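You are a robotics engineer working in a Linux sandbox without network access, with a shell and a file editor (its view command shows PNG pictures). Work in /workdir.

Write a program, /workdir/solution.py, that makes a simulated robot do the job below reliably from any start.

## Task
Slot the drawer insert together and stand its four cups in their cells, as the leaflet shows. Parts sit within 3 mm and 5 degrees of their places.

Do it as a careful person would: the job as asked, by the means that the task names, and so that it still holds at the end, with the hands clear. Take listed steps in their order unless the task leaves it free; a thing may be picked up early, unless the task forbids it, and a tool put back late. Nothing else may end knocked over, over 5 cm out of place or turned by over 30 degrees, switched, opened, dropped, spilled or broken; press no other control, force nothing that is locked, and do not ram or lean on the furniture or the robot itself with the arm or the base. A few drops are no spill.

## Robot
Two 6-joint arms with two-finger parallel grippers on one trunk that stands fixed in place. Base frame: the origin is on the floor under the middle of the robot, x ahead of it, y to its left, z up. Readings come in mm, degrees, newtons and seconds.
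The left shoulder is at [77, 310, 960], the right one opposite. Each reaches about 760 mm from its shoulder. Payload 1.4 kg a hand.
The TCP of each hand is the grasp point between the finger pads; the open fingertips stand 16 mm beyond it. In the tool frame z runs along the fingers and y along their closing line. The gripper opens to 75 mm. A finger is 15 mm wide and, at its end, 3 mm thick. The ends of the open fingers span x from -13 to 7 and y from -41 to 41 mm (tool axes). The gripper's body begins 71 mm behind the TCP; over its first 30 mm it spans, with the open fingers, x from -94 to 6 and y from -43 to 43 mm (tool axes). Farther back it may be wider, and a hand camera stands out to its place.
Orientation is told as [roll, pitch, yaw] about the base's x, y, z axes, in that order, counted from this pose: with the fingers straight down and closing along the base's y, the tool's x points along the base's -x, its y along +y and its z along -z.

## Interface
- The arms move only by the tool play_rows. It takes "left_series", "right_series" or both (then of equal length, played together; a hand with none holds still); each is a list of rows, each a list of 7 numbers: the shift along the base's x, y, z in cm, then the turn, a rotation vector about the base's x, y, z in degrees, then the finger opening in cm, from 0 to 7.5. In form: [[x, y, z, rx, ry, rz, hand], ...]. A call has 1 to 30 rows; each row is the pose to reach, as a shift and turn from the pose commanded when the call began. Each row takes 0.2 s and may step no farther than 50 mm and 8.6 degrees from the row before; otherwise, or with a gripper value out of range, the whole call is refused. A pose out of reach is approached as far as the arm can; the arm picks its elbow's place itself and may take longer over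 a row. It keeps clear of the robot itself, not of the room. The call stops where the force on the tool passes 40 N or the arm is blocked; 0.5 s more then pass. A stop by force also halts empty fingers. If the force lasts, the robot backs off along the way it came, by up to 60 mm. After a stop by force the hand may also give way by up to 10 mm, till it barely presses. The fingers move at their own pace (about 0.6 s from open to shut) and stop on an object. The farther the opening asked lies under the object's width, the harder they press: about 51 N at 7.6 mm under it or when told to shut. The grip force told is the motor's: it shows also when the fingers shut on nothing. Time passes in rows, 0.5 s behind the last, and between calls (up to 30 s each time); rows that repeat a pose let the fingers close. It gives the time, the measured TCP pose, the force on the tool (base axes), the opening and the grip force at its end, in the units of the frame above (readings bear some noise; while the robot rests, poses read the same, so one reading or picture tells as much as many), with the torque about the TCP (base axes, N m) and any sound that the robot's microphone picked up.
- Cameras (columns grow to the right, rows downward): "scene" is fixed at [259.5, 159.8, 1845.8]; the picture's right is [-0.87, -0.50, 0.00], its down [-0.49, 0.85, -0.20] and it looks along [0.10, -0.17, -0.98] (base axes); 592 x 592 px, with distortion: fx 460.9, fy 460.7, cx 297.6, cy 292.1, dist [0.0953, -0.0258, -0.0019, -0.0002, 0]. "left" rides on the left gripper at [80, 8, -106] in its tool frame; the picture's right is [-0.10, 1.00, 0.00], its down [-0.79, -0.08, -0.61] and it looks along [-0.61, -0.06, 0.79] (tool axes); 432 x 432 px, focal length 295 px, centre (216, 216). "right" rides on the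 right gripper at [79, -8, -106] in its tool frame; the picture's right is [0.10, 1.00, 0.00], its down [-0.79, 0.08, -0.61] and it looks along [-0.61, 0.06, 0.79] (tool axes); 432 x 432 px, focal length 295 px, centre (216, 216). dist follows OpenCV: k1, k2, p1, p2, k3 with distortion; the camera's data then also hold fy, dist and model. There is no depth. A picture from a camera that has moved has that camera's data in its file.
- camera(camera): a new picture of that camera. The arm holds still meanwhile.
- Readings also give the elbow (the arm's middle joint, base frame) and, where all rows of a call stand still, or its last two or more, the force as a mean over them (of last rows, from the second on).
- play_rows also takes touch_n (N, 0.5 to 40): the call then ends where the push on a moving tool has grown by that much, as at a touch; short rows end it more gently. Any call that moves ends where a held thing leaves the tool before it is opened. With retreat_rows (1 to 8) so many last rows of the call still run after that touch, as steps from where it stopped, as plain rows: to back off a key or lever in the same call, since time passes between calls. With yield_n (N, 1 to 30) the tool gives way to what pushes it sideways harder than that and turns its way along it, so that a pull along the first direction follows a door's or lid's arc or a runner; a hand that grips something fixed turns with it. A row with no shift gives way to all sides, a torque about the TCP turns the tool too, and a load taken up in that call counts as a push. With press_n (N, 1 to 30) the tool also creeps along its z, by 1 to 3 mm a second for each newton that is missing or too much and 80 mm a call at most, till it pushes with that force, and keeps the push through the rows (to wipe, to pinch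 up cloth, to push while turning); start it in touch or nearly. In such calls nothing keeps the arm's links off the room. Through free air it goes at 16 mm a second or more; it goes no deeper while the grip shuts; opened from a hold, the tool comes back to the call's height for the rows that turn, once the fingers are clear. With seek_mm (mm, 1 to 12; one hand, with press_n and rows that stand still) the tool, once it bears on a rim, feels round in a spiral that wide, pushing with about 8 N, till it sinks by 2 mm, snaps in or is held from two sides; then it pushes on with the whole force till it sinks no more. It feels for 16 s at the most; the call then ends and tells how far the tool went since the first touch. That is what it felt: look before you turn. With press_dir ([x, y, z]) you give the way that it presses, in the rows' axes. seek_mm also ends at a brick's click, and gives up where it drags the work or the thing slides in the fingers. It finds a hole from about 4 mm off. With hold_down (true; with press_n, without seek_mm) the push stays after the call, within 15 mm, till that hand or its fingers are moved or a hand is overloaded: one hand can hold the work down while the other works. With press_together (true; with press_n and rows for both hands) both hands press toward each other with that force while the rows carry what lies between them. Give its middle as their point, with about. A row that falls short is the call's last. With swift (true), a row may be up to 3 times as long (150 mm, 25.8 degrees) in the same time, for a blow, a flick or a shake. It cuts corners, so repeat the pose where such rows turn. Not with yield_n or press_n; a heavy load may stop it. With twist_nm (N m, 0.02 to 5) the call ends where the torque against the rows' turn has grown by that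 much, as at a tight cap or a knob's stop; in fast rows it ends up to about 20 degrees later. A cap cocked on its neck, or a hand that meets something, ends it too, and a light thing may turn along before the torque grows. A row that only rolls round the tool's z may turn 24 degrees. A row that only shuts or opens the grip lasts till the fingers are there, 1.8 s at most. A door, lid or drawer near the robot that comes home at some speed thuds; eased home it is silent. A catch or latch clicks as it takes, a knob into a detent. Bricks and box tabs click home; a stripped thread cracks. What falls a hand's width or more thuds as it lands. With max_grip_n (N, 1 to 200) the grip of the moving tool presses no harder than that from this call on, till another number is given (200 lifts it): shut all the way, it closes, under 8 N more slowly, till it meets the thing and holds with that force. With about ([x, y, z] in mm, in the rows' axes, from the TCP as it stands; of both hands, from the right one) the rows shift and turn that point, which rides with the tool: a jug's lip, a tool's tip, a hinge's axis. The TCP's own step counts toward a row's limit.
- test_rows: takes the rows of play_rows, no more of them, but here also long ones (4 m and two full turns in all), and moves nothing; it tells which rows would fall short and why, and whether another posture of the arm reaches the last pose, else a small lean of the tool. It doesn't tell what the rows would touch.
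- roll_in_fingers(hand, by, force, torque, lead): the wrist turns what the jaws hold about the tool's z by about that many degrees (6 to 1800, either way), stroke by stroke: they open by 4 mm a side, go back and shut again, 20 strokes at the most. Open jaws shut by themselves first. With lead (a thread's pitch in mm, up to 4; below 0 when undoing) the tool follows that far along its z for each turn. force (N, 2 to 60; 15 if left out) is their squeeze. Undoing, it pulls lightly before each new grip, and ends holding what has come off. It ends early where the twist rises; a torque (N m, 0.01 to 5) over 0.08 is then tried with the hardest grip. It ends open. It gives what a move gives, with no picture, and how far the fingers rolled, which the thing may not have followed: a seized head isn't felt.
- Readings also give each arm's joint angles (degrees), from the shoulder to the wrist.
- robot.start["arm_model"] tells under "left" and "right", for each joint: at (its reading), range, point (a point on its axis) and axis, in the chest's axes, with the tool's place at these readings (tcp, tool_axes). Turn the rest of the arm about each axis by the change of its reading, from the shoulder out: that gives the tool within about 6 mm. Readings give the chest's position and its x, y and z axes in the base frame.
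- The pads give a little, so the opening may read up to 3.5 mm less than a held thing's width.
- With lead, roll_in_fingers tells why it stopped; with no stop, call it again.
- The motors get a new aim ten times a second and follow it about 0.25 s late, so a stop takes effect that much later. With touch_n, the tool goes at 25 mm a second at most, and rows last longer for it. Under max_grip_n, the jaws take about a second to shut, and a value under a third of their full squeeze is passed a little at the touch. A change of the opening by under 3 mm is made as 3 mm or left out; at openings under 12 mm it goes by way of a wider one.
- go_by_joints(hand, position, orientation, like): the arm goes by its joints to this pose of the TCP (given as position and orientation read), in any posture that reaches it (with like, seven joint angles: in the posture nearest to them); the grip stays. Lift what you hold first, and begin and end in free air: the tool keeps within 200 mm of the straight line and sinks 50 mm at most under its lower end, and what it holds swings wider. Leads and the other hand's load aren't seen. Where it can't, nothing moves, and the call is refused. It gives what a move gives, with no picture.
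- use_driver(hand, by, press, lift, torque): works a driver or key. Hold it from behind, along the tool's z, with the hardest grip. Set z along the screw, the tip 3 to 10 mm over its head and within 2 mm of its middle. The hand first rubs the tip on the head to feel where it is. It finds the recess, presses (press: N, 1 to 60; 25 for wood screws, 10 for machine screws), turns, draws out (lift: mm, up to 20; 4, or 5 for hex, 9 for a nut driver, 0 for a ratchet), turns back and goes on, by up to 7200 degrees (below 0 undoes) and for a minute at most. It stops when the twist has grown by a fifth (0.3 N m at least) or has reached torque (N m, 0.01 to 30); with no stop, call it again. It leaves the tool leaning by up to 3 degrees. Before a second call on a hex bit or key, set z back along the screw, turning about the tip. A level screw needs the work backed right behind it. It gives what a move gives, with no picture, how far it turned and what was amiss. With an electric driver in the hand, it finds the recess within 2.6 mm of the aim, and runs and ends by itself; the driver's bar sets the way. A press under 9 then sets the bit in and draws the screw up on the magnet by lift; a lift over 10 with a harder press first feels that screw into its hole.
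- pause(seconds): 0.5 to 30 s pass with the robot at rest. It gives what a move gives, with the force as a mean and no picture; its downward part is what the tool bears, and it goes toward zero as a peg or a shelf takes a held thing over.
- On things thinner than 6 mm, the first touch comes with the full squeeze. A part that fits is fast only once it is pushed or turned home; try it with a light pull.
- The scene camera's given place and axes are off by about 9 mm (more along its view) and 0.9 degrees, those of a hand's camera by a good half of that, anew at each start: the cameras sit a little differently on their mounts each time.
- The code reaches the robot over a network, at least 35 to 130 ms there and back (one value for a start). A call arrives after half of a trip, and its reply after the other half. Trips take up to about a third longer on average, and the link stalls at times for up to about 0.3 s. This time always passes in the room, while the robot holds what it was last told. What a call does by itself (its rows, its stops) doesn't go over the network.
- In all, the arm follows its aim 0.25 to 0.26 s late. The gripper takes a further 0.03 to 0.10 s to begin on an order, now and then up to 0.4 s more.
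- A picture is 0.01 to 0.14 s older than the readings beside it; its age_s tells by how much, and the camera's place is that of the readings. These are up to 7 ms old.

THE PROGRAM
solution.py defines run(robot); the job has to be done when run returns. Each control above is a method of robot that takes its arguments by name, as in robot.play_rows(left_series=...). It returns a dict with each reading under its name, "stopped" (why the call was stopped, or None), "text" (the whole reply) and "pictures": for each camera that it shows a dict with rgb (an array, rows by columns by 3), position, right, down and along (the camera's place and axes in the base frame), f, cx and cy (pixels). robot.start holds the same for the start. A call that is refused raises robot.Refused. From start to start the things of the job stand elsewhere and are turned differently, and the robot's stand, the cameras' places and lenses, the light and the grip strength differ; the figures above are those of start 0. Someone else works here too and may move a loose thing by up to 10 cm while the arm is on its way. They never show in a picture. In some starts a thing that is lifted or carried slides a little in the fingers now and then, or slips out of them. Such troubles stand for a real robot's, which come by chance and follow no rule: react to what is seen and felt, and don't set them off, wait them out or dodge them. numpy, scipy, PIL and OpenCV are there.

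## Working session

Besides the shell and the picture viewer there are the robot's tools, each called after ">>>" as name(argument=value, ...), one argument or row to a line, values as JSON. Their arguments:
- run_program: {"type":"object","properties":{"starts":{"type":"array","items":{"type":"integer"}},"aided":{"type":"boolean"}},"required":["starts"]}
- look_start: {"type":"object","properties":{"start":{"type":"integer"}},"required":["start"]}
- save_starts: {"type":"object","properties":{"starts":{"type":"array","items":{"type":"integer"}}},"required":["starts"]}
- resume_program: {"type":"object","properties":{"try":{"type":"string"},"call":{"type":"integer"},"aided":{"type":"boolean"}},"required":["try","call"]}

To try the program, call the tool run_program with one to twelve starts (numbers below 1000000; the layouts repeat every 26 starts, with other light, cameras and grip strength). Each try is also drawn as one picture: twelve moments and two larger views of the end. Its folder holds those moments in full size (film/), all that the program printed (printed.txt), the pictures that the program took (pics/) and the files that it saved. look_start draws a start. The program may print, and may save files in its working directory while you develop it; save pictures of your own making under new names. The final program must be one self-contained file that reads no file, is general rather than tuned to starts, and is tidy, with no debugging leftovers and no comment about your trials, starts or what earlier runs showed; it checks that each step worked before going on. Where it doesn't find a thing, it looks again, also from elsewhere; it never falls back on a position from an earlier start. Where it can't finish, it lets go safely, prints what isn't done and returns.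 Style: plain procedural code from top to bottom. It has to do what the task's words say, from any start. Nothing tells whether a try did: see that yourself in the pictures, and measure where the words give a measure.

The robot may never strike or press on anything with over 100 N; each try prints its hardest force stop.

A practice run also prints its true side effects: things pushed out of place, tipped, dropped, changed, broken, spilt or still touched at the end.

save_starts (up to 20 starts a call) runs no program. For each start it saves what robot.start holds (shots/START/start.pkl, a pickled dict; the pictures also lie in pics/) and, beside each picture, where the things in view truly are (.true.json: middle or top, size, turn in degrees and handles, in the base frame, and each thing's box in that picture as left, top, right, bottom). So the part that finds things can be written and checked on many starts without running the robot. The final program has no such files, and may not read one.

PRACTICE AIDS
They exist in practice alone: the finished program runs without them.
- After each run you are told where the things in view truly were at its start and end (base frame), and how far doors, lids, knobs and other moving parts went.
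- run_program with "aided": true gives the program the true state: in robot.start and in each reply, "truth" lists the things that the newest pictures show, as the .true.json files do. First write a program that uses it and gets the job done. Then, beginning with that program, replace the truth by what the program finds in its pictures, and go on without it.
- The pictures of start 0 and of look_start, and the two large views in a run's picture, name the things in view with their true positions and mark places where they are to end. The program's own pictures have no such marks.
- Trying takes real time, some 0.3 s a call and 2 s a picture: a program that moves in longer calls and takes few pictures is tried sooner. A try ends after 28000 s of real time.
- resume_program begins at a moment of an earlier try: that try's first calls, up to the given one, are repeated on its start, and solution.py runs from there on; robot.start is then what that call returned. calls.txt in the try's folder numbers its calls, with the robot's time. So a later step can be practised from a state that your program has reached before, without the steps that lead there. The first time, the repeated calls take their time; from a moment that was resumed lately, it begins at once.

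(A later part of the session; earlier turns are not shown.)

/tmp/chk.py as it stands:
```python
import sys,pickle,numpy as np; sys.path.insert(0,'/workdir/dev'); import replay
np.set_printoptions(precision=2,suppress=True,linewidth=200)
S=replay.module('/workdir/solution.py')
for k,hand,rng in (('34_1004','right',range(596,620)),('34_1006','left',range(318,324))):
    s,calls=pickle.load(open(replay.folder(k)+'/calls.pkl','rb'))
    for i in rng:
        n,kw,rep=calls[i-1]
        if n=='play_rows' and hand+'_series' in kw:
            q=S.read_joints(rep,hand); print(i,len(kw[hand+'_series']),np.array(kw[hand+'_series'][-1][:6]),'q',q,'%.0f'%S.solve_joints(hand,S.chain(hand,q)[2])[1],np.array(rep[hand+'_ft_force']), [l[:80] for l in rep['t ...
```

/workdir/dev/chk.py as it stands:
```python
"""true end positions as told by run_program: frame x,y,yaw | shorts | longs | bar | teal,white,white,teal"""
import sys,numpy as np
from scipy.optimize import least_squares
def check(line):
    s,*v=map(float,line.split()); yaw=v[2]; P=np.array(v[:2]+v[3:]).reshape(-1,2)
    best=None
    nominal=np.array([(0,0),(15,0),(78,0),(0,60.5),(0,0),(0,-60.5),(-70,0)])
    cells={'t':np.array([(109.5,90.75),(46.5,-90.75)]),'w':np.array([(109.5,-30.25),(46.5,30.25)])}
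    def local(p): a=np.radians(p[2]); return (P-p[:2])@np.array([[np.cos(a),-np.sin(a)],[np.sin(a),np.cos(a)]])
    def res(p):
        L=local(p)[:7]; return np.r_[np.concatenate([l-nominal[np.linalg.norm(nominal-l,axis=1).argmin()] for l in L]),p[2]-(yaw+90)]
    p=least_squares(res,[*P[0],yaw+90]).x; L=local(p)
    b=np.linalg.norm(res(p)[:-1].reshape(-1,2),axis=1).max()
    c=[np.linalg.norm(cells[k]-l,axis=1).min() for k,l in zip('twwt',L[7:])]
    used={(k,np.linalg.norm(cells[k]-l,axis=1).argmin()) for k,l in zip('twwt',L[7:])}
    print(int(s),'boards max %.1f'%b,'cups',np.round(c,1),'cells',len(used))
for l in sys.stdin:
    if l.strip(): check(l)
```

>>> run_program(
  starts=[387,388,389,390,392,394,396,398,400,401,403,405],
)

```text
start 387: the program ran to its end; ended at 900 s after 574 calls; force stops 0; side effects: none; picture: runs/047_start387/film.png
truly, at the start (base frame, mm): insert frame middle [540.0, 11.0, 768.0], turned -86.0 degrees; short divider middle [525.0, 279.0, 765.0], turned 0.0 degrees; short divider middle [525.0, 211.0, 765.0], turned 0.0 degrees; long divider middle [525.0, 313.0, 765.0], turned 0.0 degrees; long divider middle [525.0, 245.0, 765.0], turned 0.0 degrees; long divider middle [525.0, 177.0, 765.0], turned 0.0 degrees; walnut rest bar middle [525.0, -160.0, 757.0], turned 0.0 degrees; teal insert cup middle [366.0, -267.0, 773.0], turned 143.0 degrees; white insert cup middle [577.0, -251.0, 773.0], turned -19.0 degrees; white insert cup middle [703.0, -309.0, 773.0], turned -166.0 degrees; teal insert cup middle [474.0, -246.0, 773.0], turned 110.0 degrees; brown mailer left inner wall middle [490.0, -398.0, 741.0], turned to 0.0 degrees (shut 90.0, open 0.0); brown mailer left wall top middle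 [490.0, -433.0, 741.0], turned to 0.0 degrees (shut 90.0, open 0.0); brown mailer left outer wall middle [490.0, -469.0, 741.0], turned to 0.0 degrees (shut 90.0, open 0.0); brown mailer left back ear middle [583.0, -478.0, 741.0], turned to 0.0 degrees (shut 90.0, open 0.0)
truly, at the end (base frame, mm): insert frame middle [520.0, 4.0, 768.0], turned -91.0 degrees; short divider middle [535.0, 4.0, 771.0], turned -91.0 degrees; short divider middle [598.0, 4.0, 771.0], turned -91.0 degrees; long divider middle [521.0, 65.0, 771.0], turned -1.0 degrees; long divider middle [520.0, 4.0, 771.0], turned -1.0 degrees; long divider middle [519.0, -56.0, 771.0], turned -1.0 degrees; walnut rest bar middle [450.0, 5.0, 789.0], turned 89.0 degrees; teal insert cup middle [629.0, 93.0, 779.0], turned 179.0 degrees; white insert cup middle [628.0, -26.0, 779.0], turned -1.0 degrees; white insert cup middle [566.0, 35.0, 779.0], turned 179.0 degrees; teal insert cup middle [566.0, -87.0, 779.0], turned 89.0 degrees; brown mailer left front ear middle [397.0, -478.0, 741.0], turned to -0.0 degrees (shut 90.0, open 0.0); brown mailer front wall middle [396.0, -600.0, 741.0], turned to 0.0 degrees (shut 90.0, open 0.0); brown mailer left wall top middle [490.0, -433.0, 741.0], turned to 0.0 degrees (shut 90.0, open 0.0); brown mailer left outer wall middle [490.0, -469.0, 741.0], turned to 0.0 degrees (shut 90.0, open 0.0); brown mailer left inner wall middle [490.0, -398.0, 741.0], turned to 0.0 degrees (shut 90.0, open 0.0)
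truly, parts that move: brown mailer left inner wall turns from 90 (shut) to 0 (open) degrees: 0 at the start, 0 to 0 on the way, 0 at the end; brown mailer left wall top turns from 90 (shut) to 0 (open) degrees: 0 at the start, 0 to 0 on the way, 0 at the end; brown mailer left outer wall turns from 90 (shut) to 0 (open) degrees: 0 at the start, 0 to 0 on the way, 0 at the end; brown mailer left back ear turns from 90 (shut) to 0 (open) degrees: 0 at the start, 0 to 0 on the way, 0 at the end; brown mailer left front ear turns from 90 (shut) to 0 (open) degrees: -0 at the start, -0 to -0 on the way, -0 at the end; brown mailer front wall turns from 90 (shut) to 0 (open) degrees: 0 at the start, 0 to 0 on the way, 0 at the end; brown mailer back wall turns from 90 (shut) to 0 (open) degrees: -0 at the start, -0 to -0 on the way, -0 at the end; brown mailer left lid wing turns from 90 (shut) to 0 (open) degrees: 0 at the start, 0 to 0 on the way, 0 at the end
All dividers, the bar and the cups are in their places.

start 388: the program ran to its end; ended at 881 s after 554 calls; force stops 0; side effects: none; picture: runs/047_start388/film.png
truly, at the start (base frame, mm): insert frame middle [519.0, 104.0, 768.0], turned -92.0 degrees; short divider middle [525.0, 379.0, 765.0], turned 0.0 degrees; short divider middle [525.0, 311.0, 765.0], turned 0.0 degrees; long divider middle [525.0, 413.0, 765.0], turned 0.0 degrees; long divider middle [525.0, 345.0, 765.0], turned 0.0 degrees; long divider middle [525.0, 277.0, 765.0], turned 0.0 degrees; walnut rest bar middle [525.0, -60.0, 757.0], turned 0.0 degrees; teal insert cup middle [593.0, -161.0, 773.0], turned 17.0 degrees; white insert cup middle [412.0, -131.0, 773.0], turned -79.0 degrees; white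 insert cup middle [503.0, -137.0, 773.0], turned 97.0 degrees; teal insert cup middle [387.0, -234.0, 773.0], turned -31.0 degrees; brown mailer left front ear middle [397.0, -378.0, 741.0], turned to -0.0 degrees (shut 90.0, open 0.0); brown mailer front wall middle [396.0, -500.0, 741.0], turned to 0.0 degrees (shut 90.0, open 0.0); brown mailer left outer wall middle [490.0, -369.0, 741.0], turned to 0.0 degrees (shut 90.0, open 0.0); brown mailer middle [490.0, -500.0, 741.0], turned -90.0 degrees; brown mailer right front ear middle [397.0, -623.0, 741.0], turned to -0.0 degrees (shut 90.0, open 0.0)
truly, at the end (base frame, mm): insert frame middle [498.0, 107.0, 768.0], turned -90.0 degrees; short divider middle [513.0, 107.0, 771.0], turned -90.0 degrees; short divider middle [576.0, 107.0, 771.0], turned -90.0 degrees; long divider middle [499.0, 168.0, 771.0], turned 0.0 degrees; long divider middle [498.0, 107.0, 771.0], turned 0.0 degrees; long divider middle [498.0, 47.0, 771.0], turned 0.0 degrees; walnut rest bar middle [429.0, 107.0, 789.0], turned 89.0 degrees; teal insert cup middle [544.0, 17.0, 779.0], turned 0.0 degrees; white insert cup middle [607.0, 77.0, 779.0], turned 0.0 degrees; white insert cup middle [544.0, 137.0, 779.0], turned 180.0 degrees; teal insert cup middle [608.0, 198.0, 779.0], turned 0.0 degrees; brown mailer front wall middle [396.0, -500.0, 741.0], turned to 0.0 degrees (shut 90.0, open 0.0); brown mailer left front ear middle [397.0, -378.0, 741.0], turned to -0.0 degrees (shut 90.0, open 0.0); brown mailer right front ear middle [397.0, -623.0, 741.0], turned to -0.0 degrees (shut 90.0, open 0.0); brown mailer middle [490.0, -500.0, 741.0], turned -90.0 degrees; brown mailer left outer wall middle [490.0, -369.0, 741.0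], turned to 0.0 degrees (shut 90.0, open 0.0)
truly, parts that move: brown mailer left front ear turns from 90 (shut) to 0 (open) degrees: -0 at the start, -0 to -0 on the way, -0 at the end; brown mailer front wall turns from 90 (shut) to 0 (open) degrees: 0 at the start, 0 to 0 on the way, 0 at the end; brown mailer left outer wall turns from 90 (shut) to 0 (open) degrees: 0 at the start, 0 to 0 on the way, 0 at the end; brown mailer right front ear turns from 90 (shut) to 0 (open) degrees: -0 at the start, -0 to -0 on the way, -0 at the end; brown mailer left inner wall turns from 90 (shut) to 0 (open) degrees: 0 at the start, 0 to 0 on the way, 0 at the end; brown mailer left wall top turns from 90 (shut) to 0 (open) degrees: 0 at the start, 0 to 0 on the way, 0 at the end; brown mailer left back ear turns from 90 (shut) to 0 (open) degrees: 0 at the start, 0 to 0 on the way, 0 at the end; brown mailer left lid wing turns from 90 (shut) to 0 (open) degrees: 0 at the start, 0 to 0 on the way, 0 at the end
All dividers, the bar and the cups are in their places.

start 389: the program ran to its end; ended at 1161 s after 698 calls; force stops 0; side effects: none; picture: runs/047_start389/film.png
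truly, at the start (base frame, mm): insert frame middle [552.0, 7.0, 768.0], turned 94.0 degrees; short divider middle [525.0, 279.0, 765.0], turned 0.0 degrees; short divider middle [525.0, 211.0, 765.0], turned 0.0 degrees; long divider middle [525.0, 313.0, 765.0], turned 0.0 degrees; long divider middle [525.0, 245.0, 765.0], turned 0.0 degrees; long divider middle [525.0, 177.0, 765.0], turned 0.0 degrees; walnut rest bar middle [525.0, -160.0, 757.0], turned 0.0 degrees; teal insert cup middle [497.0, -250.0, 773.0], turned -179.0 degrees; white insert cup middle [396.0, -213.0, 773.0], turned -101.0 degrees; white insert cup middle [691.0, -205.0, 773.0], turned 103.0 degrees; teal insert cup middle [649.0, -336.0, 773.0], turned -113.0 degrees; brown mailer left front ear middle [397.0, -478.0, 741.0], turned to -0.0 degrees (shut 90.0, open 0.0); brown mailer front wall middle [396.0, -600.0, 741.0], turned to 0.0 degrees (shut 90.0, open 0.0); brown mailer left outer wall middle [490.0, -469.0, 741.0], turned to 0.0 degrees (shut 90.0, open 0.0); brown mailer left wall top middle [490.0, -433.0, 741.0], turned to 0.0 degrees (shut 90.0, open 0.0); brown mailer left inner wall middle [490.0, -398.0, 741.0], turned to 0.0 degrees (shut 90.0, open 0.0)
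truly, at the end (base frame, mm): insert frame middle [531.0, 7.0, 768.0], turned 90.0 degrees; short divider middle [515.0, 7.0, 771.0], turned -90.0 degrees; short divider middle [452.0, 6.0, 771.0], turned -90.0 degrees; long divider middle [530.0, -53.0, 771.0], turned -180.0 degrees; long divider middle [530.0, 7.0, 771.0], turned -180.0 degrees; long divider middle [530.0, 67.0, 771.0], turned -180.0 degrees; walnut rest bar middle [600.0, 7.0, 789.0], turned 90.0 degrees; teal insert cup middle [483.0, 97.0, 779.0], turned -90.0 degrees; white insert cup middle [483.0, -24.0, 779.0], turned -89.0 degrees; white insert cup middle [421.0, 38.0, 779.0], turned -180.0 degrees; teal insert cup middle [422.0, -84.0, 779.0], turned 0.0 degrees; brown mailer left front ear middle [397.0, -478.0, 741.0], turned to -0.0 degrees (shut 90.0, open 0.0); brown mailer front wall middle [396.0, -600.0, 741.0], turned to 0.0 degrees (shut 90.0, open 0.0); brown mailer left wall top middle [490.0, -433.0, 741.0], turned to 0.0 degrees (shut 90.0, open 0.0); brown mailer left outer wall middle [490.0, -469.0, 741.0], turned to 0.0 degrees (shut 90.0, open 0.0); brown mailer left inner wall middle [490.0, -398.0, 741.0], turned to 0.0 degrees (shut 90.0, open 0.0)
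truly, parts that move: brown mailer left front ear turns from 90 (shut) to 0 (open) degrees: -0 at the start, -0 to -0 on the way, -0 at the end; brown mailer front wall turns from 90 (shut) to 0 (open) degrees: 0 at the start, 0 to 0 on the way, 0 at the end; brown mailer left outer wall turns from 90 (shut) to 0 (open) degrees: 0 at the start, 0 to 0 on the way, 0 at the end; brown mailer left wall top turns from 90 (shut) to 0 (open) degrees: 0 at the start, 0 to 0 on the way, 0 at the end; brown mailer left inner wall turns from 90 (shut) to 0 (open) degrees: 0 at the start, 0 to 0 on the way, 0 at the end; brown mailer left back ear turns from 90 (shut) to 0 (open) degrees: 0 at the start, 0 to 0 on the way, 0 at the end; brown mailer left lid wing turns from 90 (shut) to 0 (open) degrees: 0 at the start, 0 to 0 on the way, 0 at the end
All dividers, the bar and the cups are in their places.

start 390: the program ran to its end; ended at 960 s after 606 calls; force stops 0; side effects: none; picture: runs/047_start390/film.png
truly, at the start (base frame, mm): insert frame middle [520.0, 0.0, 768.0], turned -91.0 degrees; short divider middle [525.0, 279.0, 765.0], turned 0.0 degrees; short divider middle [525.0, 211.0, 765.0], turned 0.0 degrees; long divider middle [525.0, 313.0, 765.0], turned 0.0 degrees; long divider middle [525.0, 245.0, 765.0], turned 0.0 degrees; long divider middle [525.0, 177.0, 765.0], turned 0.0 degrees; walnut rest bar middle [525.0, -160.0, 757.0], turned 0.0 degrees; teal insert cup middle [720.0, -299.0, 773.0], turned -161.0 degrees; white insert cup middle [365.0, -224.0, 773.0], turned 28.0 degrees; white insert cup middle [454.0, -305.0, 773.0], turned -87.0 degrees; teal insert cup middle [371.0, -310.0, 773.0], turned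 -159.0 degrees; brown mailer left inner wall middle [490.0, -398.0, 741.0], turned to 0.0 degrees (shut 90.0, open 0.0); brown mailer left wall top middle [490.0, -433.0, 741.0], turned to 0.0 degrees (shut 90.0, open 0.0); brown mailer left front ear middle [397.0, -478.0, 741.0], turned to -0.0 degrees (shut 90.0, open 0.0)
truly, at the end (base frame, mm): insert frame middle [494.0, 6.0, 768.0], turned -91.0 degrees; short divider middle [509.0, 6.0, 771.0], turned -91.0 degrees; short divider middle [572.0, 5.0, 771.0], turned -91.0 degrees; long divider middle [495.0, 67.0, 771.0], turned -1.0 degrees; long divider middle [494.0, 6.0, 771.0], turned -1.0 degrees; long divider middle [492.0, -55.0, 771.0], turned -1.0 degrees; walnut rest bar middle [424.0, 8.0, 789.0], turned 89.0 degrees; teal insert cup middle [538.0, -86.0, 779.0], turned 179.0 degrees; white insert cup middle [602.0, -27.0, 779.0], turned -1.0 degrees; white insert cup middle [540.0, 35.0, 779.0], turned -92.0 degrees; teal insert cup middle [604.0, 95.0, 779.0], turned -91.0 degrees; brown mailer left front ear middle [397.0, -478.0, 741.0], turned to -0.0 degrees (shut 90.0, open 0.0); brown mailer front wall middle [396.0, -600.0, 741.0], turned to 0.0 degrees (shut 90.0, open 0.0); brown mailer left outer wall middle [490.0, -469.0, 741.0], turned to 0.0 degrees (shut 90.0, open 0.0); brown mailer left wall top middle [490.0, -433.0, 741.0], turned to 0.0 degrees (shut 90.0, open 0.0); brown mailer left inner wall middle [490.0, -398.0, 741.0], turned to 0.0 degrees (shut 90.0, open 0.0)
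truly, parts that move: brown mailer left inner wall turns from 90 (shut) to 0 (open) degrees: 0 at the start, 0 to 0 on the way, 0 at the end; brown mailer left wall top turns from 90 (shut) to 0 (open) degrees: 0 at the start, 0 to 0 on the way, 0 at the end; brown mailer left front ear turns from 90 (shut) to 0 (open) degrees: -0 at the start, -0 to -0 on the way, -0 at the end; brown mailer front wall turns from 90 (shut) to 0 (open) degrees: 0 at the start, 0 to 0 on the way, 0 at the end; brown mailer left outer wall turns from 90 (shut) to 0 (open) degrees: 0 at the start, 0 to 0 on the way, 0 at the end; brown mailer left back ear turns from 90 (shut) to 0 (open) degrees: 0 at the start, 0 to 0 on the way, 0 at the end; brown mailer left lid wing turns from 90 (shut) to 0 (open) degrees: 0 at the start, 0 to 0 on the way, 0 at the end
All dividers, the bar and the cups are in their places.

start 392: the program ran to its end; ended at 915 s after 580 calls; force stops 0; side effects: none; picture: runs/047_start392/film.png
truly, at the start (base frame, mm): insert frame middle [504.0, -95.0, 768.0], turned -84.0 degrees; short divider middle [525.0, 179.0, 765.0], turned 0.0 degrees; short divider middle [525.0, 111.0, 765.0], turned 0.0 degrees; long divider middle [525.0, 213.0, 765.0], turned 0.0 degrees; long divider middle [525.0, 145.0, 765.0], turned 0.0 degrees; long divider middle [525.0, 77.0, 765.0], turned 0.0 degrees; walnut rest bar middle [525.0, -260.0, 757.0], turned 0.0 degrees; teal insert cup middle [439.0, -406.0, 773.0], turned -86.0 degrees; white insert cup middle [571.0, -322.0, 773.0], turned -95.0 degrees; white insert cup middle [659.0, -335.0, 773.0], turned -55.0 degrees; teal insert cup middle [672.0, -419.0, 773.0], turned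 165.0 degrees; brown mailer left inner wall middle [490.0, -498.0, 741.0], turned to 0.0 degrees (shut 90.0, open 0.0); brown mailer left front ear middle [397.0, -578.0, 741.0], turned to -0.0 degrees (shut 90.0, open 0.0); brown mailer left wall top middle [490.0, -533.0, 741.0], turned to 0.0 degrees (shut 90.0, open 0.0); brown mailer left outer wall middle [490.0, -569.0, 741.0], turned to 0.0 degrees (shut 90.0, open 0.0)
truly, at the end (base frame, mm): insert frame middle [482.0, -93.0, 768.0], turned -91.0 degrees; short divider middle [497.0, -93.0, 771.0], turned -91.0 degrees; short divider middle [560.0, -94.0, 771.0], turned -91.0 degrees; long divider middle [483.0, -33.0, 771.0], turned -1.0 degrees; long divider middle [482.0, -93.0, 771.0], turned -1.0 degrees; long divider middle [481.0, -154.0, 771.0], turned -1.0 degrees; walnut rest bar middle [412.0, -93.0, 789.0], turned 89.0 degrees; teal insert cup middle [593.0, -3.0, 779.0], turned -91.0 degrees; white insert cup middle [592.0, -124.0, 779.0], turned -90.0 degrees; white insert cup middle [528.0, -62.0, 779.0], turned -91.0 degrees; teal insert cup middle [527.0, -184.0, 779.0], turned 180.0 degrees; brown mailer left front ear middle [397.0, -578.0, 741.0], turned to -0.0 degrees (shut 90.0, open 0.0); brown mailer left inner wall middle [490.0, -498.0, 741.0], turned to 0.0 degrees (shut 90.0, open 0.0); brown mailer left wall top middle [490.0, -533.0, 741.0], turned to 0.0 degrees (shut 90.0, open 0.0); brown mailer left outer wall middle [490.0, -569.0, 741.0], turned to 0.0 degrees (shut 90.0, open 0.0); brown mailer front wall middle [396.0, -700.0, 741.0], turned to 0.0 degrees (shut 90.0, open 0.0)
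truly, parts that move: brown mailer left inner wall turns from 90 (shut) to 0 (open) degrees: 0 at the start, 0 to 0 on the way, 0 at the end; brown mailer left front ear turns from 90 (shut) to 0 (open) degrees: -0 at the start, -0 to -0 on the way, -0 at the end; brown mailer left wall top turns from 90 (shut) to 0 (open) degrees: 0 at the start, 0 to 0 on the way, 0 at the end; brown mailer left outer wall turns from 90 (shut) to 0 (open) degrees: 0 at the start, 0 to 0 on the way, 0 at the end; brown mailer left back ear turns from 90 (shut) to 0 (open) degrees: 0 at the start, 0 to 0 on the way, 0 at the end; brown mailer front wall turns from 90 (shut) to 0 (open) degrees: 0 at the start, 0 to 0 on the way, 0 at the end; brown mailer left lid wing turns from 90 (shut) to 0 (open) degrees: 0 at the start, 0 to 0 on the way, 0 at the end
All dividers, the bar and the cups are in their places.

start 394: the program ran to its end; ended at 997 s after 610 calls; force stops 0; side effects: none; picture: runs/047_start394/film.png
truly, at the start (base frame, mm): insert frame middle [495.0, -7.0, 768.0], turned -91.0 degrees; short divider middle [525.0, 279.0, 765.0], turned 0.0 degrees; short divider middle [525.0, 211.0, 765.0], turned 0.0 degrees; long divider middle [525.0, 313.0, 765.0], turned 0.0 degrees; long divider middle [525.0, 245.0, 765.0], turned 0.0 degrees; long divider middle [525.0, 177.0, 765.0], turned 0.0 degrees; walnut rest bar middle [525.0, -160.0, 757.0], turned 0.0 degrees; teal insert cup middle [592.0, -213.0, 773.0], turned -4.0 degrees; white insert cup middle [416.0, -228.0, 773.0], turned -72.0 degrees; white insert cup middle [388.0, -334.0, 773.0], turned -162.0 degrees; teal insert cup middle [644.0, -296.0, 773.0], turned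 139.0 degrees; brown mailer left front ear middle [397.0, -478.0, 741.0], turned to -0.0 degrees (shut 90.0, open 0.0); brown mailer front wall middle [396.0, -600.0, 741.0], turned to 0.0 degrees (shut 90.0, open 0.0); brown mailer left outer wall middle [490.0, -469.0, 741.0], turned to 0.0 degrees (shut 90.0, open 0.0); brown mailer left wall top middle [490.0, -433.0, 741.0], turned to 0.0 degrees (shut 90.0, open 0.0); brown mailer left inner wall middle [490.0, -398.0, 741.0], turned to 0.0 degrees (shut 90.0, open 0.0)
truly, at the end (base frame, mm): insert frame middle [470.0, 7.0, 768.0], turned -91.0 degrees; short divider middle [484.0, 6.0, 771.0], turned -91.0 degrees; short divider middle [548.0, 6.0, 771.0], turned -91.0 degrees; long divider middle [470.0, 67.0, 771.0], turned -1.0 degrees; long divider middle [470.0, 7.0, 771.0], turned -1.0 degrees; long divider middle [469.0, -54.0, 771.0], turned -1.0 degrees; walnut rest bar middle [400.0, 8.0, 789.0], turned 89.0 degrees; teal insert cup middle [581.0, 95.0, 779.0], turned 89.0 degrees; white insert cup middle [515.0, 35.0, 779.0], turned -90.0 degrees; white insert cup middle [579.0, -25.0, 779.0], turned 179.0 degrees; teal insert cup middle [515.0, -85.0, 779.0], turned 179.0 degrees; brown mailer left front ear middle [397.0, -478.0, 741.0], turned to -0.0 degrees (shut 90.0, open 0.0); brown mailer front wall middle [396.0, -600.0, 741.0], turned to 0.0 degrees (shut 90.0, open 0.0); brown mailer left wall top middle [490.0, -433.0, 741.0], turned to 0.0 degrees (shut 90.0, open 0.0); brown mailer left outer wall middle [490.0, -469.0, 741.0], turned to 0.0 degrees (shut 90.0, open 0.0); brown mailer left inner wall middle [490.0, -398.0, 741.0], turned to 0.0 degrees (shut 90.0, open 0.0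)
truly, parts that move: brown mailer left front ear turns from 90 (shut) to 0 (open) degrees: -0 at the start, -0 to -0 on the way, -0 at the end; brown mailer front wall turns from 90 (shut) to 0 (open) degrees: 0 at the start, 0 to 0 on the way, 0 at the end; brown mailer left outer wall turns from 90 (shut) to 0 (open) degrees: 0 at the start, 0 to 0 on the way, 0 at the end; brown mailer left wall top turns from 90 (shut) to 0 (open) degrees: 0 at the start, 0 to 0 on the way, 0 at the end; brown mailer left inner wall turns from 90 (shut) to 0 (open) degrees: 0 at the start, 0 to 0 on the way, 0 at the end; brown mailer left back ear turns from 90 (shut) to 0 (open) degrees: 0 at the start, 0 to 0 on the way, 0 at the end; brown mailer left lid wing turns from 90 (shut) to 0 (open) degrees: 0 at the start, 0 to 0 on the way, 0 at the end
All dividers, the bar and the cups are in their places.

start 396: the program ran to its end; ended at 945 s after 591 calls; force stops 0; side effects: none; picture: runs/047_start396/film.png
truly, at the start (base frame, mm): insert frame middle [487.0, 22.0, 768.0], turned -91.0 degrees; short divider middle [525.0, 279.0, 765.0], turned 0.0 degrees; short divider middle [525.0, 211.0, 765.0], turned 0.0 degrees; long divider middle [525.0, 313.0, 765.0], turned 0.0 degrees; long divider middle [525.0, 245.0, 765.0], turned 0.0 degrees; long divider middle [525.0, 177.0, 765.0], turned 0.0 degrees; walnut rest bar middle [525.0, -160.0, 757.0], turned 0.0 degrees; teal insert cup middle [618.0, -288.0, 773.0], turned -14.0 degrees; white insert cup middle [385.0, -282.0, 773.0], turned 46.0 degrees; white insert cup middle [725.0, -274.0, 773.0], turned 121.0 degrees; teal insert cup middle [491.0, -262.0, 773.0], turned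 -96.0 degrees; brown mailer left front ear middle [397.0, -478.0, 741.0], turned to -0.0 degrees (shut 90.0, open 0.0); brown mailer front wall middle [396.0, -600.0, 741.0], turned to 0.0 degrees (shut 90.0, open 0.0); brown mailer left outer wall middle [490.0, -469.0, 741.0], turned to 0.0 degrees (shut 90.0, open 0.0); brown mailer left wall top middle [490.0, -433.0, 741.0], turned to 0.0 degrees (shut 90.0, open 0.0); brown mailer left inner wall middle [490.0, -398.0, 741.0], turned to 0.0 degrees (shut 90.0, open 0.0)
truly, at the end (base frame, mm): insert frame middle [464.0, 8.0, 768.0], turned -90.0 degrees; short divider middle [479.0, 8.0, 771.0], turned -90.0 degrees; short divider middle [542.0, 7.0, 771.0], turned -90.0 degrees; long divider middle [464.0, 68.0, 771.0], turned 0.0 degrees; long divider middle [464.0, 7.0, 771.0], turned 0.0 degrees; long divider middle [463.0, -53.0, 771.0], turned 0.0 degrees; walnut rest bar middle [394.0, 8.0, 789.0], turned 90.0 degrees; teal insert cup middle [509.0, -83.0, 779.0], turned 0.0 degrees; white insert cup middle [574.0, -22.0, 779.0], turned 0.0 degrees; white insert cup middle [510.0, 38.0, 779.0], turned 90.0 degrees; teal insert cup middle [574.0, 98.0, 779.0], turned -90.0 degrees; brown mailer left front ear middle [397.0, -478.0, 741.0], turned to -0.0 degrees (shut 90.0, open 0.0); brown mailer front wall middle [396.0, -600.0, 741.0], turned to 0.0 degrees (shut 90.0, open 0.0); brown mailer left wall top middle [490.0, -433.0, 741.0], turned to 0.0 degrees (shut 90.0, open 0.0); brown mailer left outer wall middle [490.0, -469.0, 741.0], turned to 0.0 degrees (shut 90.0, open 0.0); brown mailer left inner wall middle [490.0, -398.0, 741.0], turned to 0.0 degrees (shut 90.0, open 0.0)
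truly, parts that move: brown mailer left front ear turns from 90 (shut) to 0 (open) degrees: -0 at the start, -0 to -0 on the way, -0 at the end; brown mailer front wall turns from 90 (shut) to 0 (open) degrees: 0 at the start, 0 to 0 on the way, 0 at the end; brown mailer left outer wall turns from 90 (shut) to 0 (open) degrees: 0 at the start, 0 to 0 on the way, 0 at the end; brown mailer left wall top turns from 90 (shut) to 0 (open) degrees: 0 at the start, 0 to 0 on the way, 0 at the end; brown mailer left inner wall turns from 90 (shut) to 0 (open) degrees: 0 at the start, 0 to 0 on the way, 0 at the end; brown mailer left back ear turns from 90 (shut) to 0 (open) degrees: 0 at the start, 0 to 0 on the way, 0 at the end; brown mailer left lid wing turns from 90 (shut) to 0 (open) degrees: 0 at the start, 0 to 0 on the way, 0 at the end
All dividers, the bar and the cups are in their places.

start 398: the program ran to its end; ended at 932 s after 587 calls; force stops 0; side effects: none; picture: runs/047_start398/film.png
truly, at the start (base frame, mm): insert frame middle [510.0, 4.0, 768.0], turned -89.0 degrees; short divider middle [525.0, 279.0, 765.0], turned 0.0 degrees; short divider middle [525.0, 211.0, 765.0], turned 0.0 degrees; long divider middle [525.0, 313.0, 765.0], turned 0.0 degrees; long divider middle [525.0, 245.0, 765.0], turned 0.0 degrees; long divider middle [525.0, 177.0, 765.0], turned 0.0 degrees; walnut rest bar middle [525.0, -160.0, 757.0], turned 0.0 degrees; teal insert cup middle [782.0, -263.0, 773.0], turned 73.0 degrees; white insert cup middle [388.0, -226.0, 773.0], turned 58.0 degrees; white insert cup middle [614.0, -325.0, 773.0], turned 93.0 degrees; teal insert cup middle [507.0, -224.0, 773.0], turned -108.0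 degrees; brown mailer left front ear middle [397.0, -478.0, 741.0], turned to -0.0 degrees (shut 90.0, open 0.0); brown mailer front wall middle [396.0, -600.0, 741.0], turned to 0.0 degrees (shut 90.0, open 0.0); brown mailer left outer wall middle [490.0, -469.0, 741.0], turned to 0.0 degrees (shut 90.0, open 0.0); brown mailer left wall top middle [490.0, -433.0, 741.0], turned to 0.0 degrees (shut 90.0, open 0.0); brown mailer left inner wall middle [490.0, -398.0, 741.0], turned to 0.0 degrees (shut 90.0, open 0.0)
truly, at the end (base frame, mm): insert frame middle [485.0, 8.0, 768.0], turned -90.0 degrees; short divider middle [500.0, 8.0, 771.0], turned -90.0 degrees; short divider middle [563.0, 8.0, 771.0], turned -90.0 degrees; long divider middle [485.0, 69.0, 771.0], turned 0.0 degrees; long divider middle [485.0, 8.0, 771.0], turned 0.0 degrees; long divider middle [485.0, -53.0, 771.0], turned 0.0 degrees; walnut rest bar middle [415.0, 8.0, 789.0], turned 90.0 degrees; teal insert cup middle [532.0, -82.0, 779.0], turned 90.0 degrees; white insert cup middle [594.0, -23.0, 779.0], turned 90.0 degrees; white insert cup middle [531.0, 38.0, 779.0], turned 90.0 degrees; teal insert cup middle [594.0, 100.0, 779.0], turned -90.0 degrees; brown mailer left front ear middle [397.0, -478.0, 741.0], turned to -0.0 degrees (shut 90.0, open 0.0); brown mailer front wall middle [396.0, -600.0, 741.0], turned to 0.0 degrees (shut 90.0, open 0.0); brown mailer left outer wall middle [490.0, -469.0, 741.0], turned to 0.0 degrees (shut 90.0, open 0.0); brown mailer left wall top middle [490.0, -433.0, 741.0], turned to 0.0 degrees (shut 90.0, open 0.0); brown mailer left inner wall middle [490.0, -398.0, 741.0], turned to 0.0 degrees (shut 90.0, open 0.0)
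truly, parts that move: brown mailer left front ear turns from 90 (shut) to 0 (open) degrees: -0 at the start, -0 to -0 on the way, -0 at the end; brown mailer front wall turns from 90 (shut) to 0 (open) degrees: 0 at the start, 0 to 0 on the way, 0 at the end; brown mailer left outer wall turns from 90 (shut) to 0 (open) degrees: 0 at the start, 0 to 0 on the way, 0 at the end; brown mailer left wall top turns from 90 (shut) to 0 (open) degrees: 0 at the start, 0 to 0 on the way, 0 at the end; brown mailer left inner wall turns from 90 (shut) to 0 (open) degrees: 0 at the start, 0 to 0 on the way, 0 at the end; brown mailer left back ear turns from 90 (shut) to 0 (open) degrees: 0 at the start, 0 to 0 on the way, 0 at the end; brown mailer left lid wing turns from 90 (shut) to 0 (open) degrees: 0 at the start, 0 to 0 on the way, 0 at the end; brown mailer tuck flap turns from 90 (shut) to 0 (open) degrees: -0 at the start, -0 to -0 on the way, -0 at the end
All dividers, the bar and the cups are in their places.

start 400: the program ran to its end; ended at 1035 s after 618 calls; force stops 0; side effects: none; picture: runs/047_start400/film.png
truly, at the start (base frame, mm): insert frame middle [526.0, 17.0, 768.0], turned -94.0 degrees; short divider middle [525.0, 279.0, 765.0], turned 0.0 degrees; short divider middle [525.0, 211.0, 765.0], turned 0.0 degrees; long divider middle [525.0, 313.0, 765.0], turned 0.0 degrees; long divider middle [525.0, 245.0, 765.0], turned 0.0 degrees; long divider middle [525.0, 177.0, 765.0], turned 0.0 degrees; walnut rest bar middle [525.0, -160.0, 757.0], turned 0.0 degrees; teal insert cup middle [453.0, -218.0, 773.0], turned -94.0 degrees; white insert cup middle [408.0, -305.0, 773.0], turned -80.0 degrees; white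 insert cup middle [579.0, -231.0, 773.0], turned -148.0 degrees; teal insert cup middle [753.0, -285.0, 773.0], turned -2.0 degrees; brown mailer left front ear middle [397.0, -478.0, 741.0], turned to -0.0 degrees (shut 90.0, open 0.0); brown mailer front wall middle [396.0, -600.0, 741.0], turned to 0.0 degrees (shut 90.0, open 0.0); brown mailer left outer wall middle [490.0, -469.0, 741.0], turned to 0.0 degrees (shut 90.0, open 0.0); brown mailer left wall top middle [490.0, -433.0, 741.0], turned to 0.0 degrees (shut 90.0, open 0.0); brown mailer left inner wall middle [490.0, -398.0, 741.0], turned to 0.0 degrees (shut 90.0, open 0.0)
truly, at the end (base frame, mm): insert frame middle [503.0, 6.0, 768.0], turned -91.0 degrees; short divider middle [519.0, 5.0, 771.0], turned -91.0 degrees; short divider middle [581.0, 5.0, 771.0], turned -91.0 degrees; long divider middle [504.0, 66.0, 771.0], turned -1.0 degrees; long divider middle [503.0, 6.0, 771.0], turned -1.0 degrees; long divider middle [502.0, -55.0, 771.0], turned -1.0 degrees; walnut rest bar middle [434.0, 7.0, 789.0], turned 89.0 degrees; teal insert cup middle [612.0, 94.0, 779.0], turned -92.0 degrees; white insert cup middle [611.0, -26.0, 779.0], turned -90.0 degrees; white insert cup middle [550.0, 35.0, 779.0], turned 179.0 degrees; teal insert cup middle [548.0, -87.0, 779.0], turned -1.0 degrees; brown mailer left front ear middle [397.0, -478.0, 741.0], turned to -0.0 degrees (shut 90.0, open 0.0); brown mailer front wall middle [396.0, -600.0, 741.0], turned to 0.0 degrees (shut 90.0, open 0.0); brown mailer left wall top middle [490.0, -433.0, 741.0], turned to 0.0 degrees (shut 90.0, open 0.0); brown mailer left outer wall middle [490.0, -469.0, 741.0], turned to 0.0 degrees (shut 90.0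, open 0.0); brown mailer left inner wall middle [490.0, -398.0, 741.0], turned to 0.0 degrees (shut 90.0, open 0.0)
truly, parts that move: brown mailer left front ear turns from 90 (shut) to 0 (open) degrees: -0 at the start, -0 to -0 on the way, -0 at the end; brown mailer front wall turns from 90 (shut) to 0 (open) degrees: 0 at the start, 0 to 0 on the way, 0 at the end; brown mailer left outer wall turns from 90 (shut) to 0 (open) degrees: 0 at the start, 0 to 0 on the way, 0 at the end; brown mailer left wall top turns from 90 (shut) to 0 (open) degrees: 0 at the start, 0 to 0 on the way, 0 at the end; brown mailer left inner wall turns from 90 (shut) to 0 (open) degrees: 0 at the start, 0 to 0 on the way, 0 at the end; brown mailer left back ear turns from 90 (shut) to 0 (open) degrees: 0 at the start, 0 to 0 on the way, 0 at the end; brown mailer left lid wing turns from 90 (shut) to 0 (open) degrees: 0 at the start, 0 to 0 on the way, 0 at the end
All dividers, the bar and the cups are in their places.

start 401: the program ran to its end; ended at 1075 s after 629 calls; force stops 0; side effects: none; picture: runs/047_start401/film.png
truly, at the start (base frame, mm): insert frame middle [539.0, -50.0, 768.0], turned 87.0 degrees; short divider middle [525.0, 229.0, 765.0], turned 0.0 degrees; short divider middle [525.0, 161.0, 765.0], turned 0.0 degrees; long divider middle [525.0, 263.0, 765.0], turned 0.0 degrees; long divider middle [525.0, 195.0, 765.0], turned 0.0 degrees; long divider middle [525.0, 127.0, 765.0], turned 0.0 degrees; walnut rest bar middle [525.0, -210.0, 757.0], turned 0.0 degrees; teal insert cup middle [385.0, -343.0, 773.0], turned -105.0 degrees; white insert cup middle [362.0, -242.0, 773.0], turned -4.0 degrees; white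 insert cup middle [766.0, -288.0, 773.0], turned 163.0 degrees; teal insert cup middle [582.0, -298.0, 773.0], turned -94.0 degrees; brown mailer left inner wall middle [490.0, -448.0, 741.0], turned to 0.0 degrees (shut 90.0, open 0.0); brown mailer left wall top middle [490.0, -483.0, 741.0], turned to 0.0 degrees (shut 90.0, open 0.0); brown mailer left front ear middle [397.0, -528.0, 741.0], turned to -0.0 degrees (shut 90.0, open 0.0); brown mailer left outer wall middle [490.0, -519.0, 741.0], turned to 0.0 degrees (shut 90.0, open 0.0)
truly, at the end (base frame, mm): insert frame middle [517.0, -41.0, 768.0], turned 89.0 degrees; short divider middle [502.0, -41.0, 771.0], turned -91.0 degrees; short divider middle [440.0, -41.0, 771.0], turned -91.0 degrees; long divider middle [516.0, -102.0, 771.0], turned 179.0 degrees; long divider middle [517.0, -41.0, 771.0], turned 179.0 degrees; long divider middle [518.0, 19.0, 771.0], turned 179.0 degrees; walnut rest bar middle [587.0, -42.0, 789.0], turned 89.0 degrees; teal insert cup middle [473.0, 49.0, 779.0], turned -1.0 degrees; white insert cup middle [471.0, -70.0, 779.0], turned 0.0 degrees; white insert cup middle [409.0, -10.0, 779.0], turned -91.0 degrees; teal insert cup middle [408.0, -130.0, 779.0], turned -91.0 degrees; brown mailer left front ear middle [397.0, -528.0, 741.0], turned to -0.0 degrees (shut 90.0, open 0.0); brown mailer left inner wall middle [490.0, -448.0, 741.0], turned to 0.0 degrees (shut 90.0, open 0.0); brown mailer left wall top middle [490.0, -483.0, 741.0], turned to 0.0 degrees (shut 90.0, open 0.0); brown mailer left outer wall middle [490.0, -519.0, 741.0], turned to 0.0 degrees (shut 90.0, open 0.0); brown mailer front wall middle [396.0, -650.0, 741.0], turned to 0.0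 degrees (shut 90.0, open 0.0)
truly, parts that move: brown mailer left inner wall turns from 90 (shut) to 0 (open) degrees: 0 at the start, 0 to 0 on the way, 0 at the end; brown mailer left wall top turns from 90 (shut) to 0 (open) degrees: 0 at the start, 0 to 0 on the way, 0 at the end; brown mailer left front ear turns from 90 (shut) to 0 (open) degrees: -0 at the start, -0 to -0 on the way, -0 at the end; brown mailer left outer wall turns from 90 (shut) to 0 (open) degrees: 0 at the start, 0 to 0 on the way, 0 at the end; brown mailer left back ear turns from 90 (shut) to 0 (open) degrees: 0 at the start, 0 to 0 on the way, 0 at the end; brown mailer front wall turns from 90 (shut) to 0 (open) degrees: 0 at the start, 0 to 0 on the way, 0 at the end; brown mailer left lid wing turns from 90 (shut) to 0 (open) degrees: 0 at the start, 0 to 0 on the way, 0 at the end; brown mailer back wall turns from 90 (shut) to 0 (open) degrees: -0 at the start, -0 to -0 on the way, -0 at the end
All dividers, the bar and the cups are in their places.

start 403: the program ran to its end; ended at 967 s after 593 calls; force stops 0; side effects: none; picture: runs/047_start403/film.png
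truly, at the start (base frame, mm): insert frame middle [564.0, 3.0, 768.0], turned -89.0 degrees; short divider middle [525.0, 279.0, 765.0], turned 0.0 degrees; short divider middle [525.0, 211.0, 765.0], turned 0.0 degrees; long divider middle [525.0, 313.0, 765.0], turned 0.0 degrees; long divider middle [525.0, 245.0, 765.0], turned 0.0 degrees; long divider middle [525.0, 177.0, 765.0], turned 0.0 degrees; walnut rest bar middle [525.0, -160.0, 757.0], turned 0.0 degrees; teal insert cup middle [625.0, -246.0, 773.0], turned 96.0 degrees; white insert cup middle [505.0, -262.0, 773.0], turned 91.0 degrees; white insert cup middle [722.0, -318.0, 773.0], turned 51.0 degrees; teal insert cup middle [358.0, -278.0, 773.0], turned -93.0 degrees; brown mailer left front ear middle [397.0, -478.0, 741.0], turned to -0.0 degrees (shut 90.0, open 0.0); brown mailer front wall middle [396.0, -600.0, 741.0], turned to 0.0 degrees (shut 90.0, open 0.0); brown mailer left outer wall middle [490.0, -469.0, 741.0], turned to 0.0 degrees (shut 90.0, open 0.0); brown mailer left wall top middle [490.0, -433.0, 741.0], turned to 0.0 degrees (shut 90.0, open 0.0); brown mailer left inner wall middle [490.0, -398.0, 741.0], turned to 0.0 degrees (shut 90.0, open 0.0)
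truly, at the end (base frame, mm): insert frame middle [544.0, 5.0, 768.0], turned -93.0 degrees; short divider middle [558.0, 4.0, 771.0], turned -93.0 degrees; short divider middle [621.0, 1.0, 771.0], turned -93.0 degrees; long divider middle [546.0, 65.0, 771.0], turned -3.0 degrees; long divider middle [543.0, 5.0, 771.0], turned -3.0 degrees; long divider middle [540.0, -56.0, 771.0], turned -3.0 degrees; walnut rest bar middle [473.0, 8.0, 789.0], turned 87.0 degrees; teal insert cup middle [585.0, -88.0, 779.0], turned 87.0 degrees; white insert cup middle [652.0, -31.0, 779.0], turned 87.0 degrees; white insert cup middle [591.0, 32.0, 779.0], turned 87.0 degrees; teal insert cup middle [658.0, 89.0, 779.0], turned -3.0 degrees; brown mailer left front ear middle [397.0, -478.0, 741.0], turned to -0.0 degrees (shut 90.0, open 0.0); brown mailer front wall middle [396.0, -600.0, 741.0], turned to 0.0 degrees (shut 90.0, open 0.0); brown mailer left outer wall middle [490.0, -469.0, 741.0], turned to 0.0 degrees (shut 90.0, open 0.0); brown mailer left wall top middle [490.0, -433.0, 741.0], turned to 0.0 degrees (shut 90.0, open 0.0); brown mailer left inner wall middle [490.0, -398.0, 741.0], turned to 0.0 degrees (shut 90.0, open 0.0)
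truly, parts that move: brown mailer left front ear turns from 90 (shut) to 0 (open) degrees: -0 at the start, -0 to -0 on the way, -0 at the end; brown mailer front wall turns from 90 (shut) to 0 (open) degrees: 0 at the start, 0 to 0 on the way, 0 at the end; brown mailer left outer wall turns from 90 (shut) to 0 (open) degrees: 0 at the start, 0 to 0 on the way, 0 at the end; brown mailer left wall top turns from 90 (shut) to 0 (open) degrees: 0 at the start, 0 to 0 on the way, 0 at the end; brown mailer left inner wall turns from 90 (shut) to 0 (open) degrees: 0 at the start, 0 to 0 on the way, 0 at the end; brown mailer left back ear turns from 90 (shut) to 0 (open) degrees: 0 at the start, 0 to 0 on the way, 0 at the end; brown mailer left lid wing turns from 90 (shut) to 0 (open) degrees: 0 at the start, 0 to 0 on the way, 0 at the end
All dividers, the bar and the cups are in their places.

start 405: the program ran to its end; ended at 872 s after 579 calls; force stops 0; side effects: none; picture: runs/047_start405/film.png
truly, at the start (base frame, mm): insert frame middle [490.0, 2.0, 768.0], turned -89.0 degrees; short divider middle [525.0, 279.0, 765.0], turned 0.0 degrees; short divider middle [525.0, 211.0, 765.0], turned 0.0 degrees; long divider middle [525.0, 313.0, 765.0], turned 0.0 degrees; long divider middle [525.0, 245.0, 765.0], turned 0.0 degrees; long divider middle [525.0, 177.0, 765.0], turned 0.0 degrees; walnut rest bar middle [525.0, -160.0, 757.0], turned 0.0 degrees; teal insert cup middle [699.0, -321.0, 773.0], turned 91.0 degrees; white insert cup middle [709.0, -219.0, 773.0], turned -13.0 degrees; white insert cup middle [524.0, -225.0, 773.0], turned 97.0 degrees; teal insert cup middle [599.0, -319.0, 773.0], turned 172.0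 degrees; brown mailer left front ear middle [397.0, -478.0, 741.0], turned to -0.0 degrees (shut 90.0, open 0.0); brown mailer front wall middle [396.0, -600.0, 741.0], turned to 0.0 degrees (shut 90.0, open 0.0); brown mailer left outer wall middle [490.0, -469.0, 741.0], turned to 0.0 degrees (shut 90.0, open 0.0); brown mailer left wall top middle [490.0, -433.0, 741.0], turned to 0.0 degrees (shut 90.0, open 0.0); brown mailer left inner wall middle [490.0, -398.0, 741.0], turned to 0.0 degrees (shut 90.0, open 0.0)
truly, at the end (base frame, mm): insert frame middle [465.0, 8.0, 768.0], turned -90.0 degrees; short divider middle [480.0, 8.0, 771.0], turned -90.0 degrees; short divider middle [543.0, 7.0, 771.0], turned -90.0 degrees; long divider middle [465.0, 68.0, 771.0], turned 0.0 degrees; long divider middle [465.0, 7.0, 771.0], turned 0.0 degrees; long divider middle [465.0, -53.0, 771.0], turned 0.0 degrees; walnut rest bar middle [395.0, 8.0, 789.0], turned 90.0 degrees; teal insert cup middle [510.0, -83.0, 779.0], turned 90.0 degrees; white insert cup middle [510.0, 37.0, 779.0], turned 0.0 degrees; white insert cup middle [574.0, -24.0, 779.0], turned 90.0 degrees; teal insert cup middle [573.0, 97.0, 779.0], turned 180.0 degrees; brown mailer left front ear middle [397.0, -478.0, 741.0], turned to -0.0 degrees (shut 90.0, open 0.0); brown mailer front wall middle [396.0, -600.0, 741.0], turned to 0.0 degrees (shut 90.0, open 0.0); brown mailer left wall top middle [490.0, -433.0, 741.0], turned to 0.0 degrees (shut 90.0, open 0.0); brown mailer left outer wall middle [490.0, -469.0, 741.0], turned to 0.0 degrees (shut 90.0, open 0.0); brown mailer left inner wall middle [490.0, -398.0, 741.0], turned to 0.0 degrees (shut 90.0, open 0.0)
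truly, parts that move: brown mailer left front ear turns from 90 (shut) to 0 (open) degrees: -0 at the start, -0 to -0 on the way, -0 at the end; brown mailer front wall turns from 90 (shut) to 0 (open) degrees: 0 at the start, 0 to 0 on the way, 0 at the end; brown mailer left outer wall turns from 90 (shut) to 0 (open) degrees: 0 at the start, 0 to 0 on the way, 0 at the end; brown mailer left wall top turns from 90 (shut) to 0 (open) degrees: 0 at the start, 0 to 0 on the way, 0 at the end; brown mailer left inner wall turns from 90 (shut) to 0 (open) degrees: 0 at the start, 0 to 0 on the way, 0 at the end; brown mailer left back ear turns from 90 (shut) to 0 (open) degrees: 0 at the start, 0 to 0 on the way, 0 at the end; brown mailer left lid wing turns from 90 (shut) to 0 (open) degrees: 0 at the start, 0 to 0 on the way, 0 at the end; brown mailer back wall turns from 90 (shut) to 0 (open) degrees: -0 at the start, -0 to -0 on the way, -0 at the end
All dividers, the bar and the cups are in their places.
```

```bash
cd /workdir && python3 dev/chk.py <<'E'
387 520 4 -91 535 4 598 4 521 65 520 4 519 -56 450 5 629 93 628 -26 566 35 566 -87
388 498 107 -90 513 107 576 107 499 168 498 107 498 47 429 107 544 17 607 77 544 137 608 198
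389 531 7 90 515 7 452 6 530 -53 530 7 530 67 600 7 483 97 483 -24 421 38 422 -84
390 494 6 -91 509 6 572 5 495 67 494 6 492 -55 424 8 538 -86 602 -27 540 35 604 95
392 482 -93 -91 497 -93 560 -94 483 -33 482 -93 481 -154 412 -93 593 -3 592 -124 528 -62 527 -184
394 470 7 -91 484 6 548 6 470 67 470 7 469 -54 400 8 581 95 515 35 579 -25 515 -85
396 464 8 -90 479 8 542 7 464 68 464 7 463 -53 394 8 509 -83 574 -22 510 38 574 98
398 485 8 -90 500 8 563 8 485 69 485 8 485 -53 415 8 532 -82 594 -23 531 38 594 100
400 503 6 -91 519 5 581 5 504 66 503 6 502 -55 434 7 612 94 611 -26 550 35 548 -87
401 517 -41 89 502 -41 440 -41 516 -102 517 -41 518 19 587 -42 473 49 471 -70 409 -10 408 -130
403 544 5 -93 558 4 621 1 546 65 543 5 540 -56 473 8 585 -88 652 -31 591 32 658 89
405 465 8 -90 480 8 543 7 465 68 465 7 465 -53 395 8 510 -83 510 37 574 -24 573 97
E
for d in runs/047_start*; do echo ${d##*start} pauses $(grep -c pause $d/calls.txt) $(md5sum < $d/solution.py | cut -c1-8); done; md5sum solution.py
python3 - <<'E'
import glob,cv2,numpy as np
ims=[]
for d in sorted(glob.glob('/workdir/runs/047_start*')):
    im=cv2.resize(cv2.imread(sorted(glob.glob(d+'/film/*.png'))[-1]),(300,300)); cv2.putText(im,d[-3:],(4,18),0,0.6,(0,255,255),2); ims.append(im)
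cv2.imwrite('/workdir/pics/ends47.png',np.vstack([np.hstack(ims[i:i+4]) for i in range(0,12,4)]))
E
```

```text
387 boards max 0.6 cups [1.7 1.7 1.3 0.6] cells 4
388 boards max 0.8 cups [0.9 0.8 0.9 0.4] cells 4
389 boards max 0.9 cups [0.6 0.9 1.3 1.1] cells 4
390 boards max 0.9 cups [0.7 1.  1.1 1.3] cells 4
392 boards max 0.6 cups [0.9 1.1 1.8 0.7] cells 4
394 boards max 0.9 cups [1.3 2.1 0.2 0.4] cells 4
396 boards max 0.6 cups [0.9 1.5 0.7 0.3] cells 4
398 boards max 0.5 cups [0.9 0.9 0.6 1.3] cells 4
400 boards max 0.9 cups [2.3 1.3 0.4 1.4] cells 4
401 boards max 1.0 cups [1.6 1.2 1.  1.6] cells 4
403 boards max 0.9 cups [0.2 1.  0.7 1.5] cells 4
405 boards max 0.6 cups [1.3 1.7 1.1 2. ] cells 4
387 pauses 0 f9d5f7ec
388 pauses 0 f9d5f7ec
389 pauses 0 f9d5f7ec
390 pauses 0 f9d5f7ec
392 pauses 0 f9d5f7ec
394 pauses 0 f9d5f7ec
396 pauses 0 f9d5f7ec
398 pauses 0 f9d5f7ec
400 pauses 0 f9d5f7ec
401 pauses 0 f9d5f7ec
403 pauses 0 f9d5f7ec
405 pauses 0 f9d5f7ec
f9d5f7ec7024a8edbdc5113d4df0719f  solution.py
```

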